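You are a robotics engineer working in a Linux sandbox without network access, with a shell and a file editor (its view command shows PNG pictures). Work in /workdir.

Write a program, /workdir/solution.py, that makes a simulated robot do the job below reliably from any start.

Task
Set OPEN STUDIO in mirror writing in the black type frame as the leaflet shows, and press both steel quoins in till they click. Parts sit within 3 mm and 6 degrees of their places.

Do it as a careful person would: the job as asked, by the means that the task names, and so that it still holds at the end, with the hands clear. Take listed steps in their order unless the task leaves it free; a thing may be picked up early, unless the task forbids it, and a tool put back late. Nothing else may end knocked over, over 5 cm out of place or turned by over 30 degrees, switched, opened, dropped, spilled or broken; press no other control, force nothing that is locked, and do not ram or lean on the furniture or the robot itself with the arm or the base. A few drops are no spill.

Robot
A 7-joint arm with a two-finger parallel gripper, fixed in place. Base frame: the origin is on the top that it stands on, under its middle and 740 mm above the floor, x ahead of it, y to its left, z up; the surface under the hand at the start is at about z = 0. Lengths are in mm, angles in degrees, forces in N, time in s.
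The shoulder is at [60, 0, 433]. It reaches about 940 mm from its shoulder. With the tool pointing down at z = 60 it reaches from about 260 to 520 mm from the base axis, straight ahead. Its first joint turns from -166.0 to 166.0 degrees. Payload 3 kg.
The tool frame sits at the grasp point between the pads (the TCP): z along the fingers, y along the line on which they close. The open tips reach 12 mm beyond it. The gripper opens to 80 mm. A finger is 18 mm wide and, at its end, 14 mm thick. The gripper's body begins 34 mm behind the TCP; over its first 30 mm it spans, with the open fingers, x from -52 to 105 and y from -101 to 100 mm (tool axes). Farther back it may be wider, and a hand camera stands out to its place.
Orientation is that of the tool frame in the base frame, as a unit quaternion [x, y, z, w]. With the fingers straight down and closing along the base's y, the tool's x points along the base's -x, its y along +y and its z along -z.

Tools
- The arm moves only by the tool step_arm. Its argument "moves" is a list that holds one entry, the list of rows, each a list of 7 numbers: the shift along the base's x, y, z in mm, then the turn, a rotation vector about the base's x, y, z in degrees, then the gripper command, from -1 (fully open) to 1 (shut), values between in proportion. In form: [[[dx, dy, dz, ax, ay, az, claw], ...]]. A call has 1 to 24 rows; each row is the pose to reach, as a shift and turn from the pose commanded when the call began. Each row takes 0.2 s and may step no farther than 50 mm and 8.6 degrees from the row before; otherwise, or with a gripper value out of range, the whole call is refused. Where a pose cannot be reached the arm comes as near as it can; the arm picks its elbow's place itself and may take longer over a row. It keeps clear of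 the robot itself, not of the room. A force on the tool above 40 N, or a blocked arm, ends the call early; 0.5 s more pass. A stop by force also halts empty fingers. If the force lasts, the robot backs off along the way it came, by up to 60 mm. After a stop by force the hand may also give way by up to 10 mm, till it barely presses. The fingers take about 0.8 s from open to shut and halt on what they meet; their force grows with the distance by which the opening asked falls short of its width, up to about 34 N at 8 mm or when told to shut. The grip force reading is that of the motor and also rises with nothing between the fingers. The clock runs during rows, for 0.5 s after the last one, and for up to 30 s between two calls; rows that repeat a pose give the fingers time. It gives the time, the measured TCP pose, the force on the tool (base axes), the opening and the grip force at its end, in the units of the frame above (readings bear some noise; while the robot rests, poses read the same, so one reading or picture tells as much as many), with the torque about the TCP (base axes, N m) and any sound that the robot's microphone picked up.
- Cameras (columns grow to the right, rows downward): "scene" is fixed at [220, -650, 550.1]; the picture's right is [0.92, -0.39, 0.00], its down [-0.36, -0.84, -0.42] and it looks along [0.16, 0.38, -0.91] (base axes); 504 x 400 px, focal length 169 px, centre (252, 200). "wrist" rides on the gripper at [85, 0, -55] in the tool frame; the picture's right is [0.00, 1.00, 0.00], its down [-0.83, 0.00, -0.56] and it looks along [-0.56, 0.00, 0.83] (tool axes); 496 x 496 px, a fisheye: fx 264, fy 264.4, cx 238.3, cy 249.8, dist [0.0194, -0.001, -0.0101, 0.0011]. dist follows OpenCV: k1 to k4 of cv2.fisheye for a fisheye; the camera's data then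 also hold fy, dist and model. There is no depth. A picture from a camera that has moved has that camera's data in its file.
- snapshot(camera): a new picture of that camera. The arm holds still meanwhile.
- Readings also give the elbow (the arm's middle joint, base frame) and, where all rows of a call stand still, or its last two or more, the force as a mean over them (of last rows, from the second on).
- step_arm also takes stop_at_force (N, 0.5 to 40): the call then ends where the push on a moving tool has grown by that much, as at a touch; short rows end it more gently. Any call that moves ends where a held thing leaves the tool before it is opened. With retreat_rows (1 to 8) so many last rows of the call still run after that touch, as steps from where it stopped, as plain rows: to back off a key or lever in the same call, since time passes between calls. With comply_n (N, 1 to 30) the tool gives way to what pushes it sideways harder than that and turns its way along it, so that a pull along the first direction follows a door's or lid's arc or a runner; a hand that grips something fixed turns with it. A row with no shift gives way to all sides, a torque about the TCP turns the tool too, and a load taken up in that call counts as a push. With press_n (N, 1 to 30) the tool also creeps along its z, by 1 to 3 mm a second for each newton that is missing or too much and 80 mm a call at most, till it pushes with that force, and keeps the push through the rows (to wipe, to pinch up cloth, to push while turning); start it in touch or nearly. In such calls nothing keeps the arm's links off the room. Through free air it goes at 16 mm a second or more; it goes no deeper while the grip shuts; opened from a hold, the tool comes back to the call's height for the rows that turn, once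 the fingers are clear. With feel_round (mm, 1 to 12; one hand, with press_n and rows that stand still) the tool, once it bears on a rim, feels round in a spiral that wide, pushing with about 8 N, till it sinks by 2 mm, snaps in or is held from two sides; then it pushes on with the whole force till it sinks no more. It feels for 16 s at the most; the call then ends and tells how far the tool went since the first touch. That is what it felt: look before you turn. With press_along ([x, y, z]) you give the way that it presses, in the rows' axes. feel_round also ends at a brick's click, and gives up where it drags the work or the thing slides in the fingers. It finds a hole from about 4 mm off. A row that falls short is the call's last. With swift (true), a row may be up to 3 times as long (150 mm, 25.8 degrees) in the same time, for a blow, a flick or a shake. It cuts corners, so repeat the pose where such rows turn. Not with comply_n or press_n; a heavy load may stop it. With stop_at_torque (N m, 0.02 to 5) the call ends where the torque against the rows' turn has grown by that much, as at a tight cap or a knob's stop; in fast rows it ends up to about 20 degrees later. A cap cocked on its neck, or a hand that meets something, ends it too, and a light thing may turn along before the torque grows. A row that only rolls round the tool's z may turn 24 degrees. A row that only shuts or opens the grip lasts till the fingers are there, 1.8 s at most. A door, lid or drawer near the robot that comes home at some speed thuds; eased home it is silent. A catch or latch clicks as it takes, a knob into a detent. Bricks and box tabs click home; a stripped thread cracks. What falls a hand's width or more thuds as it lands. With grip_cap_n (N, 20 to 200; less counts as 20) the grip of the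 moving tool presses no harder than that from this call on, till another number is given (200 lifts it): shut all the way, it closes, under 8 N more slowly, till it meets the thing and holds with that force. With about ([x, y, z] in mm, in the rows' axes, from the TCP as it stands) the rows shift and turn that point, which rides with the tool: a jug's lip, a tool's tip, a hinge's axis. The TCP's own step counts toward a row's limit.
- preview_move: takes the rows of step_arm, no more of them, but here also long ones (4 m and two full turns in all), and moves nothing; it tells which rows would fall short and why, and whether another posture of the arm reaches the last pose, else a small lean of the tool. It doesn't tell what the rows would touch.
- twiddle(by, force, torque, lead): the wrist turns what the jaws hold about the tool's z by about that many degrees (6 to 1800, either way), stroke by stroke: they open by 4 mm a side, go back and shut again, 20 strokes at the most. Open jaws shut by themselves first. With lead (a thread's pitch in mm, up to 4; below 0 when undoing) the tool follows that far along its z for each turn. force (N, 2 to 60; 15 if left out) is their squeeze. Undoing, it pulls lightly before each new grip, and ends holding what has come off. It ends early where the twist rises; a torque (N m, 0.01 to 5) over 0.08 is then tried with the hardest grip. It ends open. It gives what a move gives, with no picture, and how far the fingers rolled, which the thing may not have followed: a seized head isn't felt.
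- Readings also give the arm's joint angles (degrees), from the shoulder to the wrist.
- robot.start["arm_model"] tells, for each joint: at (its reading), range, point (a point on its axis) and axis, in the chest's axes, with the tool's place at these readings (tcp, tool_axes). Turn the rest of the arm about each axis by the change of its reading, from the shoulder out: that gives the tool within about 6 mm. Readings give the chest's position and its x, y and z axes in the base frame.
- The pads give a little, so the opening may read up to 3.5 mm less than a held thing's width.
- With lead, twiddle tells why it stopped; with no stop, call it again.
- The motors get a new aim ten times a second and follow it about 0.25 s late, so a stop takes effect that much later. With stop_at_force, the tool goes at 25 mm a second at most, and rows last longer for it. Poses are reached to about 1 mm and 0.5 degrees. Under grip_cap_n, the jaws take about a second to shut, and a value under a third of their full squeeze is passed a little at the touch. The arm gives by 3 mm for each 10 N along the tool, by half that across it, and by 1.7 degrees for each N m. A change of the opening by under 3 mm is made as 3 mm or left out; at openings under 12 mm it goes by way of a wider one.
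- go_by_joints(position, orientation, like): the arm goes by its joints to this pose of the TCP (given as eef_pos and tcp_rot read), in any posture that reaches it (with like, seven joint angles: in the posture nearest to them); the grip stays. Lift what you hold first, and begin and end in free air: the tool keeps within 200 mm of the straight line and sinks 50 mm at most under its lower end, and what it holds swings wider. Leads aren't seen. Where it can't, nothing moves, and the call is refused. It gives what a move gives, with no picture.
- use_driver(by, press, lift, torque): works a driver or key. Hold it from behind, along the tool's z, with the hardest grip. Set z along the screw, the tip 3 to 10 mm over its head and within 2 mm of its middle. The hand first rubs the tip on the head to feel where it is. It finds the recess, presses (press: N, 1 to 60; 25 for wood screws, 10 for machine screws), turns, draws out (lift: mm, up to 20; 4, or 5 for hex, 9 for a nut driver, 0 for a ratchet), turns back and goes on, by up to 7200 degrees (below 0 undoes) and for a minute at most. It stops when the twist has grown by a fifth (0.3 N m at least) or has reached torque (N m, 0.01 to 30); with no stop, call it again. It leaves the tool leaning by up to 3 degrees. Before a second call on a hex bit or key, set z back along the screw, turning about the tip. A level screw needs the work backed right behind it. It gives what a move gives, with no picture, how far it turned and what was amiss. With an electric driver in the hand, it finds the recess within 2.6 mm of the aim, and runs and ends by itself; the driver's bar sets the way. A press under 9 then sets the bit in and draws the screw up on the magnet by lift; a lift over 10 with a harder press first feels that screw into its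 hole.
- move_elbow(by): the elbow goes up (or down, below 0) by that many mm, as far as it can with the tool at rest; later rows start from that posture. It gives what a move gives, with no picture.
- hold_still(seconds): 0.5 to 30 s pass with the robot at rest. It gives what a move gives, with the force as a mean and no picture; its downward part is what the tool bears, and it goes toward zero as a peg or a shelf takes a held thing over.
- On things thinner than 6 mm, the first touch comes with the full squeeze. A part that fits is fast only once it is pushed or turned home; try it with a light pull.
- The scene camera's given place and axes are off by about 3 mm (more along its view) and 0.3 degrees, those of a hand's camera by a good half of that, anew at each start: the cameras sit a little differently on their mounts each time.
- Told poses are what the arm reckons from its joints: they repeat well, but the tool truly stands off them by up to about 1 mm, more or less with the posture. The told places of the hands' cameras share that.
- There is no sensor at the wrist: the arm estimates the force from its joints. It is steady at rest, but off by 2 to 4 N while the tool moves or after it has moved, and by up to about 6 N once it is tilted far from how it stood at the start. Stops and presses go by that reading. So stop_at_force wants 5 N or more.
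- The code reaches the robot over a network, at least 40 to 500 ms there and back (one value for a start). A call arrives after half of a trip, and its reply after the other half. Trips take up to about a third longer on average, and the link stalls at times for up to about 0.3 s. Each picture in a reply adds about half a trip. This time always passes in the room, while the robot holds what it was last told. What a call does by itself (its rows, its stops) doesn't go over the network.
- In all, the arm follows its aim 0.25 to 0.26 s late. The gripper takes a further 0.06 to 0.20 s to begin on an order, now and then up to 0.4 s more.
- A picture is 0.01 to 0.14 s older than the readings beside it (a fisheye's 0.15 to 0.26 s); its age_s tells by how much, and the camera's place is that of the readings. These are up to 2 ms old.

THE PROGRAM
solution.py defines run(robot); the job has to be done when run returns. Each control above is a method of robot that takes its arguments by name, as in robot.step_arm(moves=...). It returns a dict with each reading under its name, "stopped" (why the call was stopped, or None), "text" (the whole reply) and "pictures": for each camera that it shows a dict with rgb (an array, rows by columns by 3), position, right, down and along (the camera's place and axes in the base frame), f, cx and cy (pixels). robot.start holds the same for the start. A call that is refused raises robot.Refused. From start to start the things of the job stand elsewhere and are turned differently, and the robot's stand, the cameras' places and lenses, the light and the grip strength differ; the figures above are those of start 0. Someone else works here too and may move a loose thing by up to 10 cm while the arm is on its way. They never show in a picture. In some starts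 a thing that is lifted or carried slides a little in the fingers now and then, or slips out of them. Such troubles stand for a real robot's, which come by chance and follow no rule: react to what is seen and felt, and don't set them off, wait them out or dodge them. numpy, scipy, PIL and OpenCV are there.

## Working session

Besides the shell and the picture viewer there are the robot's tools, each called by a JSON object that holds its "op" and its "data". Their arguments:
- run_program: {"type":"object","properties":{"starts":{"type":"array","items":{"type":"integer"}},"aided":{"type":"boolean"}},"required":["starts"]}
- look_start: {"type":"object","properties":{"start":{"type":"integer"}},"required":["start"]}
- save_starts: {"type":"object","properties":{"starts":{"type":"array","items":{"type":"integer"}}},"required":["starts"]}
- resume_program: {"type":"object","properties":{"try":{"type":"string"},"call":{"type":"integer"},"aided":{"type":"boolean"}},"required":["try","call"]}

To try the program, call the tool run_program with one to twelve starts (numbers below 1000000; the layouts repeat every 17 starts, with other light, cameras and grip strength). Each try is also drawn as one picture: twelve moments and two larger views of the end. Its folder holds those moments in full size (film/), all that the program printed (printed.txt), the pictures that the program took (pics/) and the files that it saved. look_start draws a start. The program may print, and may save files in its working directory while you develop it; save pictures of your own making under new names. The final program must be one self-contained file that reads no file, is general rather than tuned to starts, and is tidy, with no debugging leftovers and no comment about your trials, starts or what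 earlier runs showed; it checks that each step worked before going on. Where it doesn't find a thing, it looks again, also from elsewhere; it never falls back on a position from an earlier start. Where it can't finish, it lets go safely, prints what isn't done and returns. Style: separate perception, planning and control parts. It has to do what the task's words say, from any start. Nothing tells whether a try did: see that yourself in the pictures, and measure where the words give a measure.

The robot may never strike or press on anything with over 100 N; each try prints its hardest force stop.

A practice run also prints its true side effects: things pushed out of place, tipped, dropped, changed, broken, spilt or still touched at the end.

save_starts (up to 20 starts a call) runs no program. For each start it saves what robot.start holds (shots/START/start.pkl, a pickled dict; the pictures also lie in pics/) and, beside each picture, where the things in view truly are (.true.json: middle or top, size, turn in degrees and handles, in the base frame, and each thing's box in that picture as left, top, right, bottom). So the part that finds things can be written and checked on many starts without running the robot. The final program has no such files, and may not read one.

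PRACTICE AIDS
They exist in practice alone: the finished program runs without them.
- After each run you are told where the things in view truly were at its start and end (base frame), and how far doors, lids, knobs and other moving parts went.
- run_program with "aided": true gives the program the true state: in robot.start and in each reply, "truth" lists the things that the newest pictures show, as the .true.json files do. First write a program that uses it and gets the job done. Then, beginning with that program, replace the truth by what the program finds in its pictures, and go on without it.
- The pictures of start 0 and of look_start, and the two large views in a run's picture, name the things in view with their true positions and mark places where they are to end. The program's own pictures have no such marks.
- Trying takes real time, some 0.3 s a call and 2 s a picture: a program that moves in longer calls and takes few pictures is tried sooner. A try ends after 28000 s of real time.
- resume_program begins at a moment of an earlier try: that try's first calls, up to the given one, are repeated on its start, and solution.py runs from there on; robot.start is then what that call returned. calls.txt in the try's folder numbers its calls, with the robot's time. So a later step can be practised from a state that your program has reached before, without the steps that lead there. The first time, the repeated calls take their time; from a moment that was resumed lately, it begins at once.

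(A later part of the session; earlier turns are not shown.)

```bash
cd /workdir && cat src/e_planning.py
```

```text
# ======================================================================================
# Planning: places, grips, landings and pushes
# ======================================================================================

HOVER, CARRY, NEAR = 45.0, 38.0, 29.0   # heights over the work: to look, to carry, to slow down
RELEASE = 6.0                           # how far the fingers open to let go
RAIL_OPENING = RAIL_WIDTH + 14          # the fingers' opening around a rail of the frame
NUDGE_OPENING = 36.0                    # their opening while one of them nudges a spacer
LOWEST_CAMERA = 22.0                    # how far the hand can lean its camera toward the table


@dataclass(eq=False)
class Place:
    """Where a part belongs, in the frame's axes. It is let go one of `setbacks` behind that,
    where the fingers have room, and one of `drops` above the bed. The last block of a line has
    `play` between its neighbour and the rail. The other fields record the work done there."""
    kind: str
    home: np.ndarray
    setbacks: tuple
    drops: tuple = (0,)
    play: float = 0.0
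    steps: int = 0
    pushed: int = 0
    bumps: int = 0
    locked: bool = False


def lay_out():
    """All places in the leaflet's order, each line packed to the right and to the far rail."""
    places, y = [], FRAME_INNER[1]
    for letters, spacer in LINES:
        x = FRAME_INNER[0]
        for kind in letters:
            home = make_pose((x - SIZE[kind][0] / 2, y - BLOCK_DEPTH / 2, BED))
            places.append(Place(kind, home, (19, 25, 31, 36) if spacer == NARROW else (19, 21, 23)))
            x -= SIZE[kind][0]
        places[-1].play = x + FRAME_INNER[0]
        places[-1].setbacks += (46, 52, 58) if spacer == NARROW else ()
        y -= BLOCK_DEPTH + SIZE[spacer][1]
        home = make_pose((0, y + SIZE[spacer][1] / 2, BED))
        places.append(Place(spacer, home, (24, 32, 40, 48)) if spacer == NARROW else
                      Place(spacer, home, (2.5,), drops=(12.6, 14, 16)))
    middle = (y - FRAME_INNER[1]) / 2
    return places + [Place(QUOIN, make_pose((x, middle, BED)), (0.7, 0.7, -0.1, 1.5))
                     for x in (QUOIN_X, -QUOIN_X)]


def misplacement(bench, part, place):
    """How far a part lies from a place, along the frame's axes, and by how much it is turned."""
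    error = inverse(bench.frame @ place.home) @ part.pose
    return error[:3, 3], wrap(yaw_of(error), 180 if part.kind in REVERSIBLE else 360)


def is_home(bench, part, place):
    """Whether a part lies at a place. Until it has been pushed twice, it must lie very near."""
    (x, y, z), turn = misplacement(bench, part, place)
    slack = 4.0 if place.kind == QUOIN else (1.0, 1.5, 2.6)[min(place.pushed, 2)]
    return (part.kind == place.kind and abs(x + place.play / 2) < 3 and -slack < y < 4
            and abs(z) < 3 and abs(turn) < 4)


def is_done(bench, place):
    return (any(is_home(bench, part, place) for part in bench.parts)
            and (place.locked or place.kind != QUOIN))


def seat(bench, place):
    """Take the part that lies at a finished place to lie just so."""
    for part in bench.parts:
        if is_done(bench, place) and is_home(bench, part, place):
            flip = 180 * round(yaw_of(inverse(bench.frame) @ part.pose) / 180)
            part.pose = bench.frame @ place.home @ make_pose((-place.play / 2, 0, 0), flip)
            part.seated = True


def lined_up(bench, part, place):
    """Whether a part lies behind its place so that a push may bring it there."""
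    (x, y, z), turn = misplacement(bench, part, place)
    return (place.kind != QUOIN and place.pushed < 3 and abs(z) < 2 and abs(turn) < 8
            and -max(place.setbacks) - 6 < y < 4 and -3 < x + place.play / 2 < 4)


def part_for(bench, place, places):
    """The part to go on with for a place: one that is in the frame, else from the left first."""
    spare = [part for part in bench.parts if part.kind == place.kind
             and not any(is_home(bench, part, other) for other in places if other is not place)]
    return min(spare, default=None, key=lambda part: (not bench.in_frame(part.pose[:3, 3]),
                                                      distance(part.pose, bench.trays[0])))


@dataclass
class Grip:
    """`hold` is the tool's pose in the part's axes, `closing` the axis that the fingers close
    along. Closing from `opening` draws the part by `drag` along the tool's y and turns it by
    `skew`. A leaning hand comes and goes straight from above or, if `slanting`, along its axis."""
    hold: np.ndarray
    closing: int
    width: float
    opening: float
    drag: float
    skew: float
    slanting: bool
    cost: float

    def at(self, pose):
        return pose @ make_pose(yaw=self.skew) @ self.hold @ make_pose((0, self.drag, 0))

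    def above(self, pose, height):
        at = self.at(pose)
        way = at[:3, 2] / at[2, 2] if self.slanting else np.array([0, 0, 1])
        return make_pose(height * way) @ at


def fingertip_pose(point, heading, lean):
    """The tool's pose with the fingertips over a point and their lowest edge at its height."""
    tilt = np.radians(abs(lean))
    pose = tool_pose(point, heading, lean)
    pose[:3, 3] += (*(-6 * pose[:2, 2]), FINGER_TIP * np.cos(tilt) + FINGER_HALF * np.sin(tilt))
    return pose


def setting_axis(kind):
    """The axis across which a part is held in the frame, where the fingers have room."""
    return 0 if kind == QUOIN else 1


@cache
def grips(kind, for_setting):
    """Ways to take a part, the plainest first. For setting it, the hand is upright and the
    fingers close where the frame has room for them."""
    size = SIZE[kind]
    heights = {3.5: 0, 8: 80, 12: 400} if kind in TYPE else {3.5: 0, 8: 80}
    if for_setting:
        axes, leans, skews = [setting_axis(kind)], (0, -15, 15, -30, 30), [0]
        heights = {WIDE: {11: 0}, QUOIN: {8: 0}}.get(kind, heights)
        shifts = (-3.5, 3.5) if kind == "I" else (0,)
    else:
        axes = [axis for axis in (0, 1) if size[axis] < 60]
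        leans, skews = (0, -15, 15, -30, -38, -44, -49), (0, -18, 18, -32, 32, -42, 42)
        shifts = (0, -30, 30, -56, 56) if kind in SPACERS else (0,)
    found = []
    for axis, side, lean, height, shift, skew, drag, play in product(
            axes, (0, 180), leans, heights, shifts, skews, (0, -6, 6, -12, 12), (7, 3)):
        slant = np.radians(abs(skew))
        span = size[axis] / np.cos(slant) + 2 * FINGER_HALF * np.tan(slant)
        on_faces = span * np.sin(slant) + 2 * FINGER_HALF * np.cos(slant) < size[1 - axis]
        opening = span + 2 * (abs(drag) + play)
        if opening <= FULL_OPENING and (not skew or on_faces and not drag and not shift):
            hold = fingertip_pose((shift, 0, height), side + 90 * (1 - axis), lean)
            cost = ((25 if for_setting else 8) * abs(lean) + heights[height] + 5 * abs(shift)
                    + 25 * abs(drag) + 25 * abs(skew) - 50 * play)
            found += [Grip(hold, axis, size[axis], opening, drag, skew, slanting, cost + slanting)
                      for slanting in {False, lean != 0}]
    return sorted(found, key=lambda grip: grip.cost)


def column(pose, height):
    """Poses on the way straight up from a pose."""
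    return np.array([raised(pose, z) for z in np.linspace(0, height, 4)])


def load_boxes(kind, hold):
    """A held part in the tool's axes, just clear of the surface that it stands on."""
    return solid(kind).at(inverse(hold) @ make_pose((0, 0, 0.8)))


def can_take(kind, pose, grip, obstacles, spare):
    way = np.array([grip.above(pose, height) for height in np.linspace(0, HOVER, 7)])
    return (clear(way, grip.opening, obstacles, spare)
            and clear(way, grip.width, obstacles, min(spare, SNUG), load_boxes(kind, grip.hold)))


def landing_way(place, setback, drop):
    """The way down to the bed, as x and z from the place. A block comes down beside its
    neighbour and slides up to it. The last of a line first does so above the rail, to make room,
    and sinks through the middle of its gap; from far behind, it lines up on the rail instead."""
    if place.kind not in TYPE:
        return [(0, NEAR), (0, drop)]
    middle = -place.play / 2
    if not place.play:
        return [(-4, NEAR), (-4, 1), (0.3, 1), (0, 0)]
    if setback > BLOCK_DEPTH:
        return [(2, NEAR), (2, 1), (-place.play - 0.3, 1), (middle - 0.3, 0)]
    return [(-4, NEAR), (-4, 16), (0.3, 16), (middle, 16), (middle, 1), (0, 1), (middle / 3, 0)]


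def pushes(bench, part, place, shift):
    """Pairs of tool poses at which the shut fingers begin and end the push of a part that lies
    at `shift` from its place; those with the most room, or none."""
    obstacles, goal = bench.obstacles(without=part), bench.frame @ place.home
    tips = RAIL_TOP - BED + 1.5 if part.kind in TYPE else 8
    back = -SIZE[part.kind][1] / 2
    ways = [[goal @ fingertip_pose((shift[0], y + back - behind, tips), heading, lean)
             for y in (shift[1] - 2, 0.5)]
            for behind, headings, leans in ((FINGER_HALF, (90, 270), [0]),
                                            (FINGER_THICKNESS, (0, 180), (0, -15, 15, -30, 30)))
            for heading, lean in product(headings, leans)]
    for spare in (PLANNED, SNUG, TIGHT):
        free = [(start, end) for start, end in ways
                if clear(column(start, NEAR), 0, obstacles, spare)
                and clear(make_pose(-2.5 * goal[:3, 1]) @ end, 0, obstacles, min(spare, SNUG))]
        if free:
            break
    return free


def usable_setbacks(bench, part, place):
    """The setbacks from which a part can be pushed on to its place; after a bump, the next
    one comes first."""
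    usable = [setback for setback in place.setbacks if place.kind == QUOIN
              or pushes(bench, part, place, (-place.play / 2, -setback))]
    return list(np.roll(usable, -place.bumps))


def find_landing(bench, obstacles, place, hold, setbacks, spares):
    """Tool poses that set down a part held so, as near its place as the hand has room, or None."""
    closing, centred = setting_axis(place.kind), hold.copy()
    centred[closing, 3] = 0   # the pads centre a part; a seen offset is the arm's own error
    for drop, spare, setback in product(place.drops, spares, setbacks):
        way = [bench.frame @ place.home @ make_pose((x, -setback, z))
               for x, z in landing_way(place, setback, drop)]
        if clear(column(way[-1] @ centred, CARRY - drop), SIZE[place.kind][closing] + RELEASE,
                 obstacles, spare):
            return [pose @ hold for pose in way]
    return None


def holds_at_place(kind, hold):
    """The same hold with the part's axes either way round, where that makes no difference."""
    return [make_pose(yaw=yaw) @ hold for yaw in ((0, 180) if kind in REVERSIBLE else (0,))]


def landing_grips(bench, part, place):
    """The grips with which a part can be set down for a place, each with its tool poses there."""
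    obstacles, setbacks = bench.obstacles(without=part), usable_setbacks(bench, part, place)
    candidates = grips(part.kind, for_setting=True)
    holds = {grip.hold.tobytes(): grip.hold for grip in candidates}
    for spare in (PLANNED, SNUG):
        landings = {key: [way[-1] for either in holds_at_place(part.kind, hold) if
                          (way := find_landing(bench, obstacles, place, either, setbacks, [spare]))]
                    for key, hold in holds.items()}
        if any(landings.values()):
            break
    return [(grip, poses) for grip in candidates if (poses := landings[grip.hold.tobytes()])]


def cramped(bench, places, frame):
    """Whether the hand would lack room to fill all places with the frame at this pose."""
    filled = copy(bench)
    filled.frame, filled.parts = frame, []
    for place in places:
        part = Part(place.kind, frame @ place.home @ make_pose((-place.play / 2, 0, 0)))
        if not is_done(bench, place) and not landing_grips(filled, part, place):
            return True
        filled.parts.append(part)
    return False


def slides(bench, places):
    """Pairs of tool poses between which the fingers, pinching a rail, slide the frame to where
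    the hand has room; the shortest first."""
    around, obstacles = bench.surroundings(), bench.obstacles()
    a, b = FRAME_INNER + RAIL_WIDTH / 2
    pinches = [bench.frame @ fingertip_pose((x, y, BED + 3), heading + side, lean)
               for lean in (0, -15, 15) for side in (0, 180)
               for x, y, heading in ((0, b, 0), (0, -b, 0), (a, 0, 90), (-a, 0, 90))]
    pinches = [pinch for pinch in pinches
               if clear(column(pinch, HOVER), RAIL_OPENING, obstacles, PLANNED)]
    for length, heading in product(range(16, 113, 8), range(0, 360, 20)):
        way = make_pose(yaw=heading)[:3, 0]
        shifts = np.array([make_pose(gone * way) for gone in range(8, length + 1, 8)])
        if not fits(raised(shifts @ bench.frame, 1), FRAME_WALLS.grown((2, 2, 0)), around) or any(
                cramped(bench, places, shift @ bench.frame) for shift in shifts[-2:]):
            continue
        for pinch in pinches:
            if clear([*shifts @ pinch, *column(shifts[-1] @ pinch, HOVER)], RAIL_OPENING, around,
                     PLANNED):
                yield pinch, shifts[-1] @ pinch


def setting_grips(kind, pose, landings, obstacles, current, spare):
    """Those of the landing grips that take a part at `pose`, the best first."""
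    def cost(option):
        grip, poses = option
        at = grip.at(pose)
        return grip.cost + effort(current, at) / 3 + min(effort(at, landing) for landing in poses)

    return (grip for grip, _ in sorted(landings, key=cost)
            if can_take(kind, pose, grip, obstacles, spare))


def direct_grips(bench, part, place, current):
    """Grips that take a part where it lies and can set it at its place, the best first."""
    return setting_grips(part.kind, part.pose, landing_grips(bench, part, place),
                         bench.obstacles(without=part), current, PLANNED)


def fetching_grips(bench, part):
    """Any grips that take a part, the plainest first."""
    obstacles = bench.obstacles(without=part)
    ranked = sorted(grips(part.kind, for_setting=False),
                    key=lambda grip: grip.cost + strain(grip.at(part.pose)))
    return (grip for spare, grip in product((PLANNED, SNUG, TIGHT), ranked)
            if can_take(part.kind, part.pose, grip, obstacles, spare))


def rescuing_grips(bench, part):
    """Grips that take a part which lies askew; first those that can well stand it upright."""
    size, obstacles, found = SIZE[part.kind], bench.obstacles(without=part), []
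    shifts = (0, -30, 30, -60, 60) if part.kind in SPACERS else (0, -8, 8)
    for axis, side, lean, back, shift, play in product((0, 1), (0, 180), range(-45, 91, 5),
                                                       (0, 4, 8, 12, 15), shifts, (7, 4, 2)):
        middle = np.array([shift * axis, shift * (1 - axis), size[2] / 2])
        hold = tool_pose(middle, side + 90 * (1 - axis), lean) @ make_pose((0, 0, -back))
        at, opening = part.pose @ hold, size[axis] + 2 * play
        teeter = max(0, lean - LOWEST_CAMERA) / np.degrees(np.arctan2(size[1 - axis], size[2]))
        cost = (lean_of(at) ** 2 / 4 + strain(at) + 1500 * teeter ** 2 + 3 * abs(lean) + 20 * back
                + 800 * abs(shift) / size[1 - axis] - 50 * play)
        if opening <= FULL_OPENING:
            found.append(Grip(hold, axis, size[axis], opening, 0, 0, False, cost))
    found.sort(key=lambda grip: grip.cost)
    return (grip for spare, grip in product((PLANNED, TIGHT), found)
            if clear(column(grip.at(part.pose), HOVER), grip.opening, obstacles, spare)
            and fits(raised(toppling_hold(part.kind, grip), -1), hand_boxes(0, PLANNED), TABLE))


def toppling_hold(kind, grip):
    """The tool's pose in the axes of the upright part at which to let it go. Where the hand
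    cannot lean that far, the part is left on an edge, from which it topples onto its foot, or
    else back onto its side, but in the open."""
    toward = unit(grip.hold[:3, 0] * (1, 1, 0))
    excess = max(0.0, np.degrees(np.arcsin(-grip.hold[2, 0])) - LOWEST_CAMERA)
    edge = make_pose(-toward * SIZE[kind] / 2)
    return edge @ turned(excess * np.cross(toward, (0, 0, 1))) @ inverse(edge) @ grip.hold


def on_its_side(kind, width):
    """Whether the width in the fingers is that of the narrow spacer lying on its side."""
    return kind == NARROW and abs(width - SIZE[NARROW][2]) < 2


def ledges(bench):
    """Bars with a flat top, each as its pose and size: the wide spacer, then the frame's rails."""
    (a, b), (c, d) = FRAME_INNER + RAIL_WIDTH / 2, 2 * FRAME_OUTER
    return [(part.pose, SIZE[WIDE]) for part in bench.parts if part.kind == WIDE] + [
        (bench.frame @ make_pose((x, y, 0), yaw), (length, RAIL_WIDTH, RAIL_TOP))
        for x, y, yaw, length in ((0, -b, 0, c), (a, 0, 90, d), (-a, 0, 90, d))]


def nudges(bench, part, hold):
    """Ways to give the held narrow spacer a quarter turn by nudging it off a ledge, beyond whose
    end it can be taken again: the tool poses before and after that, and where it then stands."""
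    others = copy(bench)
    others.parts = [other for other in bench.parts if other is not part]
    obstacles, lying = others.obstacles(), solid(NARROW).grown((2, 3, -1))
    for berth, (ledge, (length, width, height)), inset, end, side, flip in product(
            (20, 6), ledges(bench), (39, 24), (-1, 1), (-1, 1), (0, 180)):
        stroke = (NUDGE_OPENING - SIZE[NARROW][2] + width) / 2 + 5
        laid, nudged, landed, beyond = (
            ledge @ make_pose((end * (length / 2 - inset), side * y, z), flip) for y, z in
            ((0, height), (stroke, height), (width / 2 + 9, 0), (width / 2 + 9 + berth, 0)))
        if (fits([laid, landed, beyond], lying, obstacles)
                and clear([*column(laid @ hold, CARRY), *column(nudged @ hold, HOVER)],
                          NUDGE_OPENING, obstacles, PLANNED)
                and any(fetching_grips(others, Part(NARROW, landed)))):
            yield laid @ hold, nudged @ hold, landed


def untried_first(part, options):
    """Grips in their order, but those last that have already failed on this part."""
    def failures(grip):
        return sum(np.array_equal(grip.hold, hold) for hold in part.failed)

    return sorted(islice(options, 30), key=failures) if part.failed else options


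def free_spots(bench, kind, obstacles, step, margin):
    """Poses on the trays, `step` apart, at which a part has a margin all round."""
    spots = range(-90, 91, step)
    poses = np.array([tray @ make_pose((x, y, TRAY_FLOOR), yaw)
                      for tray, x, y, yaw in product(bench.trays, spots, spots, range(0, 360, 30))])
    room = solid(kind).at(make_pose((0, 0, 1))).grown((margin, margin, 0))
    return poses[~room.at(poses).overlaps(obstacles)]


def resting_poses(bench, part, hold, width, place, current):
    """Free poses on the trays to put a held part down at, the nearest first. With a place, first
    come those from which it can well be set there."""
    obstacles = bench.obstacles(without=part)
    landings = [option for option in landing_grips(bench, part, place)
                if not option[0].drag] if place else []
    demands = [(30, 10, ROOMY), (30, 10, 2 * PLANNED), (15, 5, 2 * PLANNED)] if landings else []
    for step, margin, spare in demands + [(30, 10, None), (15, 3, None)]:
        spots = free_spots(bench, part.kind, obstacles, step, margin)
        for pose in sorted(spots, key=lambda pose: effort(current, pose @ hold)):
            if clear(column(pose @ hold, CARRY), width + RELEASE, obstacles, PLANNED) and (
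                    spare is None
                    or any(setting_grips(part.kind, pose, landings, obstacles, current, spare))):
                yield pose


def presses(bench, part, current):
    """Tool poses at which the shut fingers touch the middle of a quoin's top, the best first.
    Leaning, they do so with their lowest edge."""
    tops = [part.pose @ make_pose((0, 0, SIZE[QUOIN][2]), heading)
            @ fingertip_pose((np.sign(lean) * (FINGER_HALF - 1.5), 0, 0), 0, lean)
            for heading, lean in product(range(0, 360, 45), (0, -7, 7, -14, 14, -21, 21))]
    tops.sort(key=lambda top: effort(current, top) + 25 * lean_of(top))
    obstacles = bench.obstacles(without=part)
    return (top for spare, top in product((PLANNED, TIGHT), tops)
            if clear(column(raised(top, -1), NEAR), 0, obstacles, spare))
```

```bash
cd /workdir && cat src/g_job.py
```

```text
# ======================================================================================
# Control: the job
# ======================================================================================

GUARD = 8.0   # a push that ends a careful move, in N
# Ever firmer presses for a quoin. The last ones go on to the arm's own limit of 40 N.
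PRESSES = [dict(step=1.5, stop_at_force=22), dict(step=1.5, stop_at_force=33), dict(step=1.5),
           dict(step=3.5)]
OVERVIEW, SEARCH_HEIGHT = 340.0, 160.0
OVERRUN = 45.0   # how far the arm goes on after a part has left the fingers
STEPS_PER_PLACE, SEARCH_LOOKS = 30, 90


class Job:
    def __init__(self, robot):
        self.robot, self.arm = robot, Arm(robot)
        self.places = lay_out()
        self.bench = None
        self.held = self.hold = self.grip = None   # the part in the hand, and how it is held

    # ---- getting about ----

    def travel(self, goal, *then, obstacles=None):
        """Go to a pose from which the arm can go on to the poses `then`. Gives False if there
        is no way. A contorted arm is first set right in free air, unless it carries a part."""
        arm, plain = self.arm, in_reach(np.array([goal, *then]), PLANNED).all()
        if arm.contorted() and plain and self.bench and not self.held:
            for low, high in havens(arm.aim, goal, self.bench.obstacles())[:12]:
                if self.go(low):
                    arm.change_posture(high)
                    break
        return self.go(goal, then, obstacles)

    def go(self, goal, then=(), obstacles=None):
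        """Take the first free route that the arm can follow. Gives False if there is none."""
        arm = self.arm
        obstacles = obstacles or self.bench.obstacles(without=self.held)
        load = load_boxes(self.held.kind, self.hold) if self.held else Boxes()
        for route in routes(arm.aim, goal, arm.opening, load, obstacles):
            if arm.can_follow([*route, *then]):
                arrived = arm.move(*route, step=25 if self.held else 40)
                self.check_hold()
                if not arrived:
                    self.rise(20)
                    raise Trouble("the arm did not get through")
                arm.raise_elbow()
                return True
        return False

    def unhook(self):
        """Lead the arm round the mast if that keeps it from swinging to the front."""
        arm = self.arm
        front = polar_pose(70, 440, 400, twist_of(arm.pose))
        if bearing_of(arm.pose) > 90 and not arm.can_follow([front]):
            route = next(filter(arm.can_follow, ways_round_mast(arm.pose)), None)
            if route and not arm.move(*route):
                raise Trouble("the arm did not get round the mast")
            arm.raise_elbow()

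    def visit(self, goals, obstacles=None):
        """Go to the first of some poses that can be reached and take a picture there."""
        known = obstacles or self.bench.obstacles(without=self.held)
        free = (goal for goal in goals if clear(goal, FULL_OPENING, known, ROOMY))
        if any(self.travel(goal, obstacles=known) for goal in islice(free, 6)):
            return self.arm.look()
        return None

    def rise(self, height):
        self.arm.move(raised(self.arm.aim, height), step=15)
        self.check_hold()

    # ---- looking ----

    def survey(self):
        """Find the trays, the leaflet and the frame, calibrate the hand camera, find the parts."""
        self.rise(max(0.0, OVERVIEW - self.arm.pose[2, 3]))
        self.unhook()
        self.bench = next(filter(None, map(self.map_bench, filter(None, self.spot_trays()))), None)
        if not self.bench:
            raise Trouble("the trays, the frame or the leaflet were not found")
        self.calibrate()
        for tray, y in product(self.bench.trays, (40, -110)):
            self.search_at(apply(tray, (0, y, 0)), STOCK)
        for _ in range(8):
            if self.bench.missing():
                self.search_at(self.bench.next_spot(), self.bench.missing())

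    def spot_trays(self):
        """Tries at finding the trays: with the scene camera, then looking round with the hand."""
        yield find_trays([View(self.robot.start["pictures"]["scene"])])
        views = []
        for pose in lookouts(self.arm.pose):
            if self.travel(pose, obstacles=STAND.grown(4)):
                views.append(self.arm.look())
                yield find_trays(views)

    def map_bench(self, trays):
        """The trays, the leaflet and the frame as seen from high above them, or None."""
        middle = between(trays)
        rough = STAND.grown(4) + TABLE + BACKGROUND.at(middle @ make_pose((0, 125, 0)))
        goals = [tool_pose(apply(middle, (0, y, OVERVIEW)), yaw_of(middle) + 90 + turn)
                 for turn, y in product((0, 30, -30, 60, -60), (0, 40))]
        for first in range(0, len(goals), 2):
            view = self.visit(goals[first:], rough)
            if view:
                fitted = [fit_tray(view, tray, STAND) for tray in trays]
                trays = [fit.pose if fit.support > 0.4 else tray
                         for fit, tray in zip(fitted, trays)]
                leaflet, frame = find_leaflet(view, trays), find_frame(view, middle[:3, 3])
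                if min(leaflet.support, frame.support) > 0.5:
                    return Bench(trays, leaflet.pose, frame.pose)
        return None

    def look_round(self, point, heights, aside=0.0):
        """Views of a point from up to four sides, with the tool `aside` from it."""
        now = twist_of(self.arm.pose)
        heading = bearing_of(tool_pose(point)) - TWIST_MIDDLE
        twists = sorted((-135, -45, 45, 135),
                        key=lambda twist: (abs(twist - now) > 45, twist * np.sign(now)))
        views = [self.visit([tool_pose((*point[:2], z), heading - twist) @ make_pose((aside, 0, 0))
                             for z in heights]) for twist in twists]
        return [view for view in views if view]

    def calibrate(self):
        """Look at the frame from four sides to find how the hand camera sits on its mount."""
        arm, bench = self.arm, self.bench
        for heights in ((90, 120, 160), (130, 170)):
            views = self.look_round(bench.frame[:3, 3], heights)
            if len(views) > 1:
                mount, frame, support = calibrate_mount(views, bench.frame)
                if support > 0.5:
                    arm.mount, arm.gain, bench.frame = mount, balance_white(views, frame), frame
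                    return
            self.find_frame_again()
        raise Trouble("the hand camera could not be calibrated")

    def find_frame_again(self):
        bench = self.bench
        for height in (240, 300):
            view = self.visit(viewpoints(bench.frame[:3, 3], height, self.arm.pose))
            if view:
                fit = find_frame(view, bench.frame[:3, 3], bench.furniture())
                if fit.support > 0.5:
                    bench.move_frame(fit.pose)
                    return
        raise Trouble("the frame was lost from sight")

    def inspect_frame(self):
        """A picture from where the hand is, to which the frame's pose is refitted."""
        view = self.arm.look(2.5 if self.held else 0)
        if not self.bench.track_frame(view):
            self.find_frame_again()
            raise Trouble("the frame was not where it had been")
        return view

    def search_at(self, point, kinds, focus=None):
        """Look down on a point for parts of some kinds. Gives the known parts seen there."""
        view = self.visit(viewpoints(point, SEARCH_HEIGHT, self.arm.pose))
        if not view:
            return []
        self.bench.track_trays(view)
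        confirmed = self.bench.review(view, focus)
        self.bench.discover(view, kinds)
        return confirmed

    def look_again(self, part):
        """Look at a part from elsewhere, and forget it if it does not show there."""
        bench = self.bench
        if part in bench.parts:
            confirmed = self.search_at(part.pose[:3, 3], bench.missing(), part)
            if part in bench.parts and part not in confirmed:
                bench.forget(part)

    def find(self, kind):
        """Look for a missing part where it was last seen, then around there, then everywhere."""
        bench, asides = self.bench, [15, 35, -10, 55, 0]
        for attempt in range(SEARCH_LOOKS):
            self.arm.set_opening(FULL_OPENING)
            if attempt % 8 == 0 and attempt // 8 < len(asides):
                for fallen in set(bench.missing()) & set(bench.last_seen):
                    self.rescue(fallen, asides[attempt // 8])
            else:
                self.search_at(bench.next_spot(), bench.missing())
            if kind not in bench.missing():
                return
        raise Missing(f"no {kind} part was found")

    def verify(self, part):
        """See where a part lies now that it has been handled."""
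        bench = self.bench
        view = self.inspect_frame() if bench.in_frame(part.pose[:3, 3]) else self.arm.look()
        if part not in bench.review(view, part):
            self.look_again(part)

    # ---- handling parts ----

    def check_hold(self):
        arm, part = self.arm, self.held
        if part and ("left" in (arm.reply["stopped"] or "") or arm.opening < self.grip.width - 5):
            way = (arm.pose - arm.came_from)[:3, 3]
            overrun = unit(way) * min(OVERRUN, np.hypot(*way[:2]))
            part.pose, self.held = make_pose(-overrun) @ arm.pose @ inverse(self.hold), None
            self.bench.forget(part)
            self.rise(HOVER)
            raise Trouble(f"the {part.kind} part slipped out")

    def approach(self, part, options):
        """Hover over a part, ready for the first grip that `options` gives and the arm can reach,
        and see that the part is still there. Gives that grip, or None if there is none."""
        arm, bench, tried = self.arm, self.bench, None
        for _ in range(4):
            for grip in islice(untried_first(part, options()), 8):
                arm.set_opening(grip.opening)
                if self.travel(grip.above(part.pose, HOVER), grip.at(part.pose)):
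                    break
            else:
                return None
            before = part.pose
            if part not in bench.review(arm.look(), part):
                self.look_again(part)
                raise Trouble(f"the {part.kind} part was not where it had been")
            free = can_take(part.kind, part.pose, grip, bench.obstacles(without=part), SNUG)
            if distance(before, part.pose) < 6 and (grip is tried or free and not arm.contorted()):
                return grip
            tried = grip
        raise Trouble(f"the {part.kind} part could not be approached")

    def take(self, part, options):
        """Pick a part up. Gives False if none of the grips from `options` can be made."""
        grip = self.approach(part, options)
        if grip:
            self.grasp(part, grip)
        return bool(grip)

    def grasp(self, part, grip):
        """Come down on a part, shut the fingers on it and lift it."""
        arm = self.arm
        arm.move(grip.above(part.pose, NEAR), step=10)
        if not arm.move(grip.at(part.pose), step=4, stop_at_force=GUARD):
            arm.move(grip.above(part.pose, HOVER), step=10)
            part.failed += (grip.hold,)
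            raise Trouble(f"the fingers met something beside the {part.kind} part")
        arm.set_opening(0)
        if on_its_side(part.kind, arm.opening):
            grip = replace(grip, width=SIZE[NARROW][2])
        widest = grip.opening - 4 if grip.skew else grip.width + 1.5
        if not grip.width - 4 < arm.opening < widest:
            arm.set_opening(grip.opening)
            arm.move(grip.above(part.pose, HOVER), step=10)
            self.bench.forget(part)
            raise Trouble(f"the grip on the {part.kind} part failed")
        error = (inverse(grip.at(part.pose)) @ arm.pose)[:3, 3]
        self.held, self.grip, self.hold = part, grip, grip.hold @ make_pose(error * (1, 0, 1))
        arm.move(grip.above(part.pose, 1), grip.above(part.pose, CARRY), step=8)
        self.check_hold()

    def rescue(self, kind, aside):
        """Look for a part that may have fallen. If it lies askew, stand it upright on a tray."""
        arm, bench = self.arm, self.bench
        views = self.look_round(bench.last_seen[kind][:3, 3], (85, 110, 140, 180), aside)
        part = bench.locate_fallen(views, kind) if views else None
        if not part:
            return
        bench.parts.append(part)
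        if bench.rests(part.pose):
            part.pose = bench.settled(part.pose)
            return
        try:
            for grip in islice(rescuing_grips(bench, part), 8):
                arm.set_opening(grip.opening)
                if self.travel(grip.above(part.pose, HOVER), grip.at(part.pose)):
                    self.grasp(part, grip)
                    self.hold = toppling_hold(kind, grip)
                    self.put_aside()
                    break
        finally:
            if part in bench.parts and part is not self.held and not bench.rests(part.pose):
                bench.forget(part)

    def turn_over(self):
        """Lay the narrow spacer, held on its side, on a ledge and nudge it off onto its foot."""
        arm, part = self.arm, self.held
        for laid, nudged, landed in islice(nudges(self.bench, part, self.hold), 8):
            if self.travel(raised(laid, CARRY), laid, nudged):
                break
        else:
            self.put_aside()
            raise Trouble("there is no room to turn the narrow spacer over")
        if self.lower(raised(laid, -7)) or arm.pose[2, 3] > laid[2, 3] + 3:
            self.rise(CARRY)
            self.put_aside()
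            self.search_at(laid[:3, 3], [])
            self.inspect_frame()
            raise Trouble("the ledge was not where it had been")
        part.pose, self.held = landed, None
        arm.set_opening(NUDGE_OPENING)
        arm.move(laid, nudged, step=1.5, stop_at_force=GUARD)
        self.rise(HOVER)
        self.verify(part)

    def let_go(self):
        """Open the fingers, rise, and see where the part has come to lie."""
        arm, part = self.arm, self.held
        part.pose, self.held = self.bench.settled(arm.pose @ inverse(self.hold)), None
        arm.set_opening(self.grip.width + RELEASE)
        self.rise(HOVER)
        self.verify(part)

    def put_aside(self, place=None):
        """Put the held part down on a tray, so that it can be taken afresh for a place."""
        arm = self.arm
        poses = resting_poses(self.bench, self.held, self.hold, self.grip.width, place, arm.pose)
        for pose in islice(poses, 6):
            if self.travel(raised(pose @ self.hold, CARRY), pose @ self.hold):
                self.lower(raised(pose @ self.hold, -0.3))
                self.let_go()
                return
        raise Trouble(f"there is no room to put the {self.held.kind} part down")

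    def lower(self, pose):
        came = self.arm.move(pose, step=3, stop_at_force=GUARD)
        self.check_hold()
        return came

    def hover_over(self, place):
        """Carry the held part over its place and see how it sits in the fingers. Gives the way
        on which to set it down, or None if the hand has no room."""
        arm, bench, part = self.arm, self.bench, self.held

        def landing(hold, spares):
            return find_landing(bench, bench.obstacles(without=part), place, hold,
                                usable_setbacks(bench, part, place), spares)

        holds = sorted(holds_at_place(part.kind, self.hold),
                       key=lambda hold: effort(arm.pose, bench.frame @ place.home @ hold))
        for spare, hold in product((PLANNED, TIGHT), holds):
            way = landing(hold, [spare])
            if way and self.travel(raised(way[0], CARRY - NEAR), way[-1]):
                self.hold, part.pose = hold, arm.pose @ inverse(hold)
                fit = fit_held(self.inspect_frame(), part.kind, part.pose, self.grip.closing)
                self.hold = inverse(fit.pose) @ arm.pose
                return landing(self.hold, (PLANNED, SNUG, TIGHT))
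        return None

    def land(self, place):
        """Set the held part down in the frame. Gives False if the hand has no room for that."""
        arm, poses = self.arm, self.hover_over(place)
        if not poses:
            return False
        arm.move(poses[0], step=10)
        for before, pose in zip(poses, poses[1:]):
            if pose[2, 3] > before[2, 3] - 0.5:
                arm.move(pose, step=0.7, stop_at_force=6)
            elif not (self.lower(pose) or arm.clicked) and arm.pose[2, 3] > poses[-1][2, 3] + 3:
                self.rise(poses[0][2, 3] - arm.pose[2, 3])
                place.bumps += 1
                if place.bumps % 2 == 0:
                    return False
                raise Trouble(f"the {self.held.kind} part met something in the frame")
        self.let_go()
        return True

    def push_home(self, part, place):
        """Push a part to its place with the shut fingers. Gives False if they have no room."""
        arm = self.arm
        arm.set_opening(0)
        ways = pushes(self.bench, part, place, misplacement(self.bench, part, place)[0])
        ways.sort(key=lambda way: effort(arm.pose, way[0]) + 25 * lean_of(way[0]))
        for start, end in ways:
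            if self.travel(raised(start, NEAR), start, end):
                break
        else:
            return False
        place.pushed += 1
        if arm.move(start, step=4, stop_at_force=GUARD):
            back, begun = unit((start - end)[:3, 3]), arm.pose
            if distance(start, end) < 8 or arm.move(make_pose(3 * back) @ end, step=3,
                                                    stop_at_force=GUARD):
                arm.move(end, step=0.7, stop_at_force=6)
            part.pose = make_pose(-back * max(0.0, distance(begun, arm.pose) - 2)) @ part.pose
            arm.move(make_pose(2 * back) @ arm.aim)
        self.rise(HOVER)
        self.verify(part)
        return True

    def press_in(self, part, place):
        """Press a quoin down with the shut fingers, harder each time, until it clicks. A
        further try is made with the hand turned another way."""
        arm = self.arm
        arm.set_opening(0)
        for top in islice(presses(self.bench, part, arm.pose), place.pushed, None):
            if self.travel(raised(top, NEAR), raised(top, -10)):
                break
        else:
            raise Trouble("there is no room to press the quoin")
        place.pushed += 1
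        way = unit(top[:3, 2] - (0, 0, 1))   # the arm gives most along the tool; this pushes plumb
        arm.move(raised(top, 4), step=4, stop_at_force=GUARD)
        for press in PRESSES:
            if not arm.clicked:
                arm.move(make_pose(24 * way) @ top, **press)
                arm.move(raised(top, 4), step=4)
        self.rise(HOVER)
        self.verify(part)
        if not arm.clicked:
            place.steps += STEPS_PER_PLACE // 3
            raise Trouble("the quoin did not click")

    def make_room(self):
        """Pinch a rail and slide the frame to where the hand has room. Gives False if there is
        no such place."""
        arm, bench = self.arm, self.bench
        for start, end in islice(slides(bench, self.places), 8):
            arm.set_opening(RAIL_OPENING)
            if self.travel(raised(start, HOVER), start, end):
                break
        else:
            return False
        before = bench.frame
        self.inspect_frame()
        start, end = (bench.frame @ inverse(before) @ pose for pose in (start, end))
        arm.move(raised(start, NEAR), step=10)
        if arm.move(start, step=4, stop_at_force=GUARD):
            arm.set_opening(0)
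            if abs(arm.opening - RAIL_WIDTH) < 4:
                pinched = arm.pose
                arm.move(end, step=3, stop_at_force=2 * GUARD)
                bench.move_frame(make_pose((*(arm.pose - pinched)[:2, 3], 0)) @ bench.frame)
            arm.set_opening(RAIL_OPENING)
        self.rise(HOVER)
        self.inspect_frame()
        return True

    # ---- the sequence ----

    def advance(self, place):
        """Take the next step toward filling a place."""
        bench = self.bench
        if self.held:
            if self.held.kind != place.kind:
                self.put_aside()
            elif on_its_side(place.kind, self.grip.width):
                self.turn_over()
            elif self.grip.closing != setting_axis(place.kind) or not self.land(place):
                self.held.failed += (self.grip.hold,)
                self.put_aside(place)
            return
        if cramped(bench, self.places, bench.frame) and self.make_room():
            return
        part = part_for(bench, place, self.places)
        if part is None or place.kind in bench.missing():
            self.find(place.kind)
        elif place.kind == QUOIN and is_home(bench, part, place):
            self.press_in(part, place)
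        elif not (lined_up(bench, part, place) and self.push_home(part, place)):
            place.pushed = 0
            if self.take(part, lambda: direct_grips(bench, part, place, self.arm.pose)):
                return
            if not self.take(part, lambda: fetching_grips(bench, part)):
                self.look_again(part)
                if part in bench.parts:   # it may lie askew, which a closer look will show
                    bench.forget(part)
                raise Trouble(f"the {part.kind} part cannot be reached")
            self.put_aside(place)

    def open_places(self):
        return [place for place in self.places if not is_done(self.bench, place)]

    def set_forme(self):
        """Fill the places in their order, and look the whole frame over at the end."""
        for _ in range(3):
            while self.open_places():
                place = self.open_places()[0]
                place.steps, self.arm.clicked = place.steps + 1, False
                try:
                    self.advance(place)
                except Missing:
                    raise
                except Trouble as trouble:
                    print(f"Trying again, as {trouble}.")
                place.locked |= self.arm.clicked
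                seat(self.bench, place)
                if place.steps > STEPS_PER_PLACE and not is_done(self.bench, place):
                    raise Trouble(f"the {place.kind} part could not be set")
            self.arm.set_opening(FULL_OPENING)
            self.search_at(self.bench.frame[:3, 3], [])
            if not self.open_places():
                return

    def withdraw(self):
        """Put down what the hand still holds and lift it clear."""
        if self.held:
            try:
                self.put_aside()
            except Trouble:
                if self.held:
                    self.lower(raised(self.arm.aim, -self.arm.aim[2, 3]))
                    self.arm.set_opening(self.grip.width + RELEASE)
                    self.held = None
        self.rise(max(0.0, SEARCH_HEIGHT - self.arm.pose[2, 3]))


def run(robot):
    job = Job(robot)
    try:
        job.survey()
        job.set_forme()
    except (Trouble, robot.Refused) as trouble:
        print(f"Stopped: {trouble}.")
    job.withdraw()
    undone = job.open_places() if job.bench else job.places
    print("Not done: " + ", ".join(place.kind for place in undone) if undone else
          "OPEN STUDIO is set and both quoins have clicked.")
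```

```bash
cd /workdir && cat dev/cover.py; cat /tmp/r382.py; cat dev/replay.py; cat dev/hooks.py; ls dev; cat dev/ed.py; cat dev/build.py
```

```text
# share of upright drops in the frame that can be dealt with: python3 dev/cover.py SEED N
exec(open('/workdir/dev/p1.py').read().split("if __name__")[0])
rng=np.random.default_rng(int(sys.argv[1])); res=Counter(); bad=[]
def case(rng):
    while True:
        L=rng.integers(17); B=layout(L); places=lay_out(); i=rng.choice([k for k,p in enumerate(places) if p.kind in TYPE]); place=places[i]
        B.parts=[Part(p.kind,B.frame@p.home) for p in places[:i]]
        for _ in range(50):
            q=B.frame@place.home@make_pose((-4+rng.normal(0,9),-19+rng.normal(0,10),0),rng.normal(0,14)+(rng.random()<.15)*rng.uniform(0,360))
            part=Part(place.kind,q)
            if B.in_frame(q[:3,3]) and not solid(part.kind).at(raised(q,.3)).overlaps(B.obstacles()).any():
                B.parts.append(part); return L,B,places,i,part
if __name__=='__main__':
  for _ in range(int(sys.argv[2])):
    L,B,places,i,part=case(rng); place=places[i]; cur=tool_pose((*B.frame[:2,3],90)); e,t=misplacement(B,part,place)
    if is_home(B,part,place): r='home'
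    elif lined_up(B,part,place) and pushes(B,part,place,e): r='push'
    elif any(direct_grips(B,part,place,cur)): r='direct'
    elif any(fetching_grips(B,part)): r='fetch'
    elif 'drags' in globals() and any(True for _ in drags(B,part)): r='drag'
    else: r='NONE'; bad.append('%s%d(%.0f,%.0f|%.0f)'%(place.kind,i,e[0],e[1],t))
    res[r]+=1
  print(dict(res)); print(' '.join(bad[:40]))
exec(open('/workdir/dev/replay.py').read())
run='056_start382'; B,mount,gain,N,true=setup(run,8); print(np.round(mount,2),gain,[f3(t) for t in B.trays])
for i,n in enumerate(N[6:18]):
    v=view(run,n,mount,gain); B.track_trays(v); B.review(v); B.discover(v,STOCK if i<4 else B.missing())
    print(n,'missing',B.missing(),[(p.kind,f3(p.pose),round(p.quality,2)) for p in B.parts if p.kind in SPACERS])
montage(run,[29,39,43,47,259,263,586,595],'/workdir/v/m382.png')
# helpers: replay pictures of an unaided run
exec(open('/workdir/dev/p1.py').read().split("if __name__")[0])
from PIL import Image, ImageDraw
import glob as _g
CAM=np.eye(4); CAM[:3,:3]=np.column_stack([(0,1,0),unit(np.array([-.83,0,-.56])),unit(np.array([-.56,0,.83]))]); CAM[:3,3]=CAMERA_OFFSET
def pic(run,n):
    p=f'/workdir/runs/{run}/pics/{n:03d}_wrist'; c=json.load(open(p+'.json')); c['rgb']=np.array(Image.open(p+'.png').convert('RGB')); return c
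def view(run,n,mount=np.zeros(6),gain=np.ones(3),w=80):
    c=pic(run,n); cam=np.eye(4); cam[:3,:3]=np.column_stack([c[k] for k in('right','down','along')]); cam[:3,3]=c['position']
    return View(c,mount,(PALM+finger_boxes(w)).grown(1.5).at(cam@inverse(CAM)),gain)
def numbers(run): return [int(p[-13:-10]) for p in sorted(_g.glob(f'/workdir/runs/{run}/pics/*_wrist.png'))]
def setup(run,L):
    N=numbers(run); B=layout(L); v=view(run,N[1]); B.trays=[fit_tray(v,t,STAND).pose for t in B.trays]
    C=[view(run,n) for n in N[2:6]]; mount,frame,sup=calibrate_mount(C,B.frame); gain=balance_white(C,frame)
    return Bench(B.trays,find_leaflet(v,B.trays).pose,frame),mount,gain,N,B.parts
def montage(run,ns,path,size=400,cols=4):
    M=Image.new('RGB',(cols*size,-(-len(ns)//cols)*size))
    for i,n in enumerate(ns):
        I=Image.fromarray(pic(run,n)['rgb']).resize((size,size)); ImageDraw.Draw(I).text((4,4),str(n),fill=(255,0,0)); M.paste(I,(i%cols*size,i//cols*size))
    M.save(path)
import pickle,time,traceback,sys
np.set_printoptions(suppress=True,linewidth=250,precision=2)
_f=open("dev.txt","w"); LOG=[]; JOB=[None]; NCALL=[0]
def note(*a): _f.write(" ".join(map(str,a))+"\n"); _f.flush()
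f3=lambda M:'(%.1f,%.1f,%.1f|%.1f)'%(*M[:3,3],yaw_of(M))
f6=lambda M:'(%.1f,%.1f,%.1f|%.1f,%.1f,%.1f)'%(*M[:3,3],*rotvec_of(M))
v3=lambda p:'%.1f,%.1f,%.1f'%tuple(p)
KNOWN=('stopped','text','clock','eef_pos','tcp_rot','wrist_force','wrist_torque','gripper_width','grasp_force','joint angles','elbow','truth','pictures','chest position','chest axes',"joints allow a turn about the tool's z of",'mean force','stops so far')
class Spy:
    def __init__(s,r): s._r=r; s.start=r.start; s.Refused=r.Refused
    def __getattr__(s,n):
        def call(**k):
            r=getattr(s._r,n)(**k); NCALL[0]+=1; j=JOB[0]
            if n=='snapshot':
                b=j.bench
                LOG.append(dict(n=NCALL[0],tag=sys._getframe(2).f_code.co_name+'/'+sys._getframe(3).f_code.co_name,pic=r['pictures'][k['camera']],pose=j.arm.pose,w=j.arm.opening,truth=r.get('truth'),mount=j.arm.mount,gain=j.arm.gain,
                    held=j.held and (j.held.kind,j.hold,j.grip.closing),grip=j.held and vars(j.grip),places=[(p.pushed,p.locked) for p in j.places],
                    bench=b and dict(trays=b.trays,leaflet=b.leaflet,frame=b.frame,parts=[(p.kind,p.pose,p.quality) for p in b.parts])))
                note(NCALL[0],' snap',len(LOG)-1,LOG[-1]['tag'])
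            elif n=='preview_move':
                if r.get('would fall short'): note(NCALL[0],' PREVIEW',r['text'][:400].replace('\n',' '))
            else:
                p=np.array(r['eef_pos']); F=np.array(r['wrist_force']); w=''
                if j.bench is not None:
                    q=apply(inverse(j.bench.frame),p)
                    if np.hypot(*q[:2])<130: p=q; F=j.bench.frame[:3,:3].T@F; w='F'
                fr=sys._getframe(1)
                while not isinstance(fr.f_locals.get('self'),Job) and fr.f_back: fr=fr.f_back
                extra={a:b for a,b in r.items() if a not in KNOWN and not a.startswith('stopped in') and n!='move_elbow'}
                st=(r['stopped'] or '').replace("the force on the tool changed by as much as was asked; the commanded pose now lies on the row's line, as far along as the tool got",'GUARD')
                note(NCALL[0],' %.0fs'%r['clock'],fr.f_code.co_name if n=='step_arm' else n,w+v3(p),'f',v3(F),'w',r['gripper_width'],st and 'STOP '+st,extra and 'EXTRA '+str(extra) or '',np.round(r['joint angles']).astype(int).tolist() if fr.f_code.co_name in('travel','go') else '')
            return r
        return call
def _wrap(obj,name,show):
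    old=obj[name] if isinstance(obj,dict) else getattr(obj,name)
    def new(*a,**k):
        r=old(*a,**k); show(r,*a,**k); return r
    obj.__setitem__(name,new) if isinstance(obj,dict) else setattr(obj,name,new)
def _held(r,v,kind,g,c):
    e=inverse(g)@r.pose; note('   SLID' if np.linalg.norm(e[:3,3])>2 or np.linalg.norm(rotvec_of(e))>2.5 or r.agreeing<.6 else '   held',kind,f6(e),'%.2f'%r.agreeing)
_wrap(globals(),'fit_held',_held)
_wrap(globals(),'calibrate_mount',lambda r,v,f:note('   mount',r[0],f3(r[1]),'%.2f'%r[2],len(v)))
_wrap(globals(),'find_leaflet',lambda r,*a:note('   leaflet',f3(r.pose),'%.2f'%r.support))
_wrap(globals(),'find_frame',lambda r,*a:note('   frame',f3(r.pose),'%.2f'%r.support))
_wrap(Bench,'discover',lambda r,b,v,k:note('   discover missing',b.missing()))
_wrap(Bench,'forget',lambda r,b,p:note('   FORGET',p.kind,f3(p.pose)))
_wrap(Trouble,'__init__',lambda r,t,*a:note('TROUBLE',*a))
_mf=Bench.move_frame
def _move_frame(b,pose):
    e=inverse(b.frame)@pose
    if np.hypot(*e[:2,3])>1.2 or abs(yaw_of(e))>.5: note('   FRAMEMOVED',f3(e))
    _mf(b,pose)
Bench.move_frame=_move_frame
_rv=Bench.review
def _review(b,v,*a):
    old={p:p.pose for p in b.parts}; r=_rv(b,v,*a)
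    note('   review',' '.join(p.kind[:2]+('F'+f3(inverse(b.frame)@p.pose) if b.in_frame(p.pose[:3,3]) else f3(inverse(old[p])@p.pose)) for p in r if distance(p.pose,JOB[0].arm.pose)<45 or distance(p.pose,old[p])>2)); return r
Bench.review=_review
_adv=Job.advance
def _advance(j,place):
    if place.steps==1: note('== place',j.places.index(place),place.kind,f3(place.home))
    _adv(j,place)
Job.advance=_advance
_ap=Job.approach
def _approach(j,part,o):
    g=_ap(j,part,o)
    if g: note('   grip',part.kind,'lean %.0f drag %d skew %d axis %d h %.0f'%(np.degrees(np.arccos(min(1,-g.hold[2,2]))),g.drag,g.skew,g.closing,g.hold[2,3]))
    return g
Job.approach=_approach
_init=Job.__init__
def _jinit(j,robot):
    JOB[0]=j; _init(j,Spy(robot))
    if 'ST' in globals():
        b=ST['bench']; a=j.arm; a.mount=ST['mount']; a.gain=ST.get('gain',np.array([.96,.99,1.05]))
        j.bench=Bench(b['trays'],b['leaflet'],b['frame']); j.bench.parts=[Part(*p) for p in b['parts']]
        a.claw=1.0 if ST['held'] or ST['w']<1 else 1-ST['w']/40; j.survey=lambda:None
        for p,(n,k) in zip(j.places,ST.get('places',[(1,False)]*11)): p.pushed,p.locked=n,k
        if ST['held']:
            kind,j.hold,c=ST['held']; j.held=min((p for p in j.bench.parts if p.kind==kind),key=lambda p:distance(p.pose,a.pose))
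            j.grip=Grip(**ST['grip']) if ST.get('grip') else grips(kind,True)[0]
Job.__init__=_jinit
_run=run
def run(robot):
    try: _run(robot)
    except Exception: note('CRASH',traceback.format_exc())
    finally:
        j=JOB[0]
        if j.bench: note('END',*['%s%s'%(p.kind[:2],f3(inverse(j.bench.frame)@p.pose)) for p in j.bench.parts])
        pickle.dump(LOG,open('log.pkl','wb'))
build.py
cal0.npy
cam.py
cover.py
d1.py
d2.py
d3.py
d4.py
d5.py
d6.py
e1.py
e2.py
e3.py
e4.py
e5.py
ed.py
f1.py
f2.py
f3.py
f4.py
gl.pkl
glyphs.pkl
h1.py
h2.py
h3.py
h4.py
h5.py
h6.py
hooks.py
hv.py
j5.py
lib.py
m1.py
m2.py
m3.py
m4.py
m5.py
m6.py
m7.py
m8.py
m9.py
meas.py
mk.sh
mkst.py
mock.py
mv.py
n1.py
o2.py
p1.py
q9.py
replay.py
s1.py
st.pkl
st.py
sum.py
t1.py
t10.py
t2.py
t9.py
u1.py
u10.py
u11.py
u12.py
u13.py
u2.py
u3.py
u4.py
u5.py
u6.py
u7.py
u8.py
u9.py
x1.py
x2.py
x_cfg.py
x_collect.py
x_drop.py
x_exp.py
x_res.py
x_side.py
x_slide.py
x_slide2.py
x_survey.py
class F:
    def __init__(s,p): s.p='/workdir/'+p; s.s=open(s.p).read()
    def __enter__(s): return s
    def __call__(s,a,b):
        assert s.s.count(a)>=1,(s.p,a); s.s=s.s.replace(a,b)
    def between(s,a,b,new):
        i=s.s.index(a); j=s.s.index(b,i) if b else len(s.s); s.s=s.s[:i]+new+s.s[j:]
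    def __exit__(s,t,*a):
        if t is None: open(s.p,'w').write(s.s)
import sys,glob
src=''.join(open(f).read() for f in sorted(glob.glob('/workdir/src/*.py')))
for t in sys.argv[1:]: src+='\n\n'+open(t).read()
open('/workdir/solution.py','w').write(src)
compile(src,'solution.py','exec'); print(len(src.splitlines()),'lines')
```

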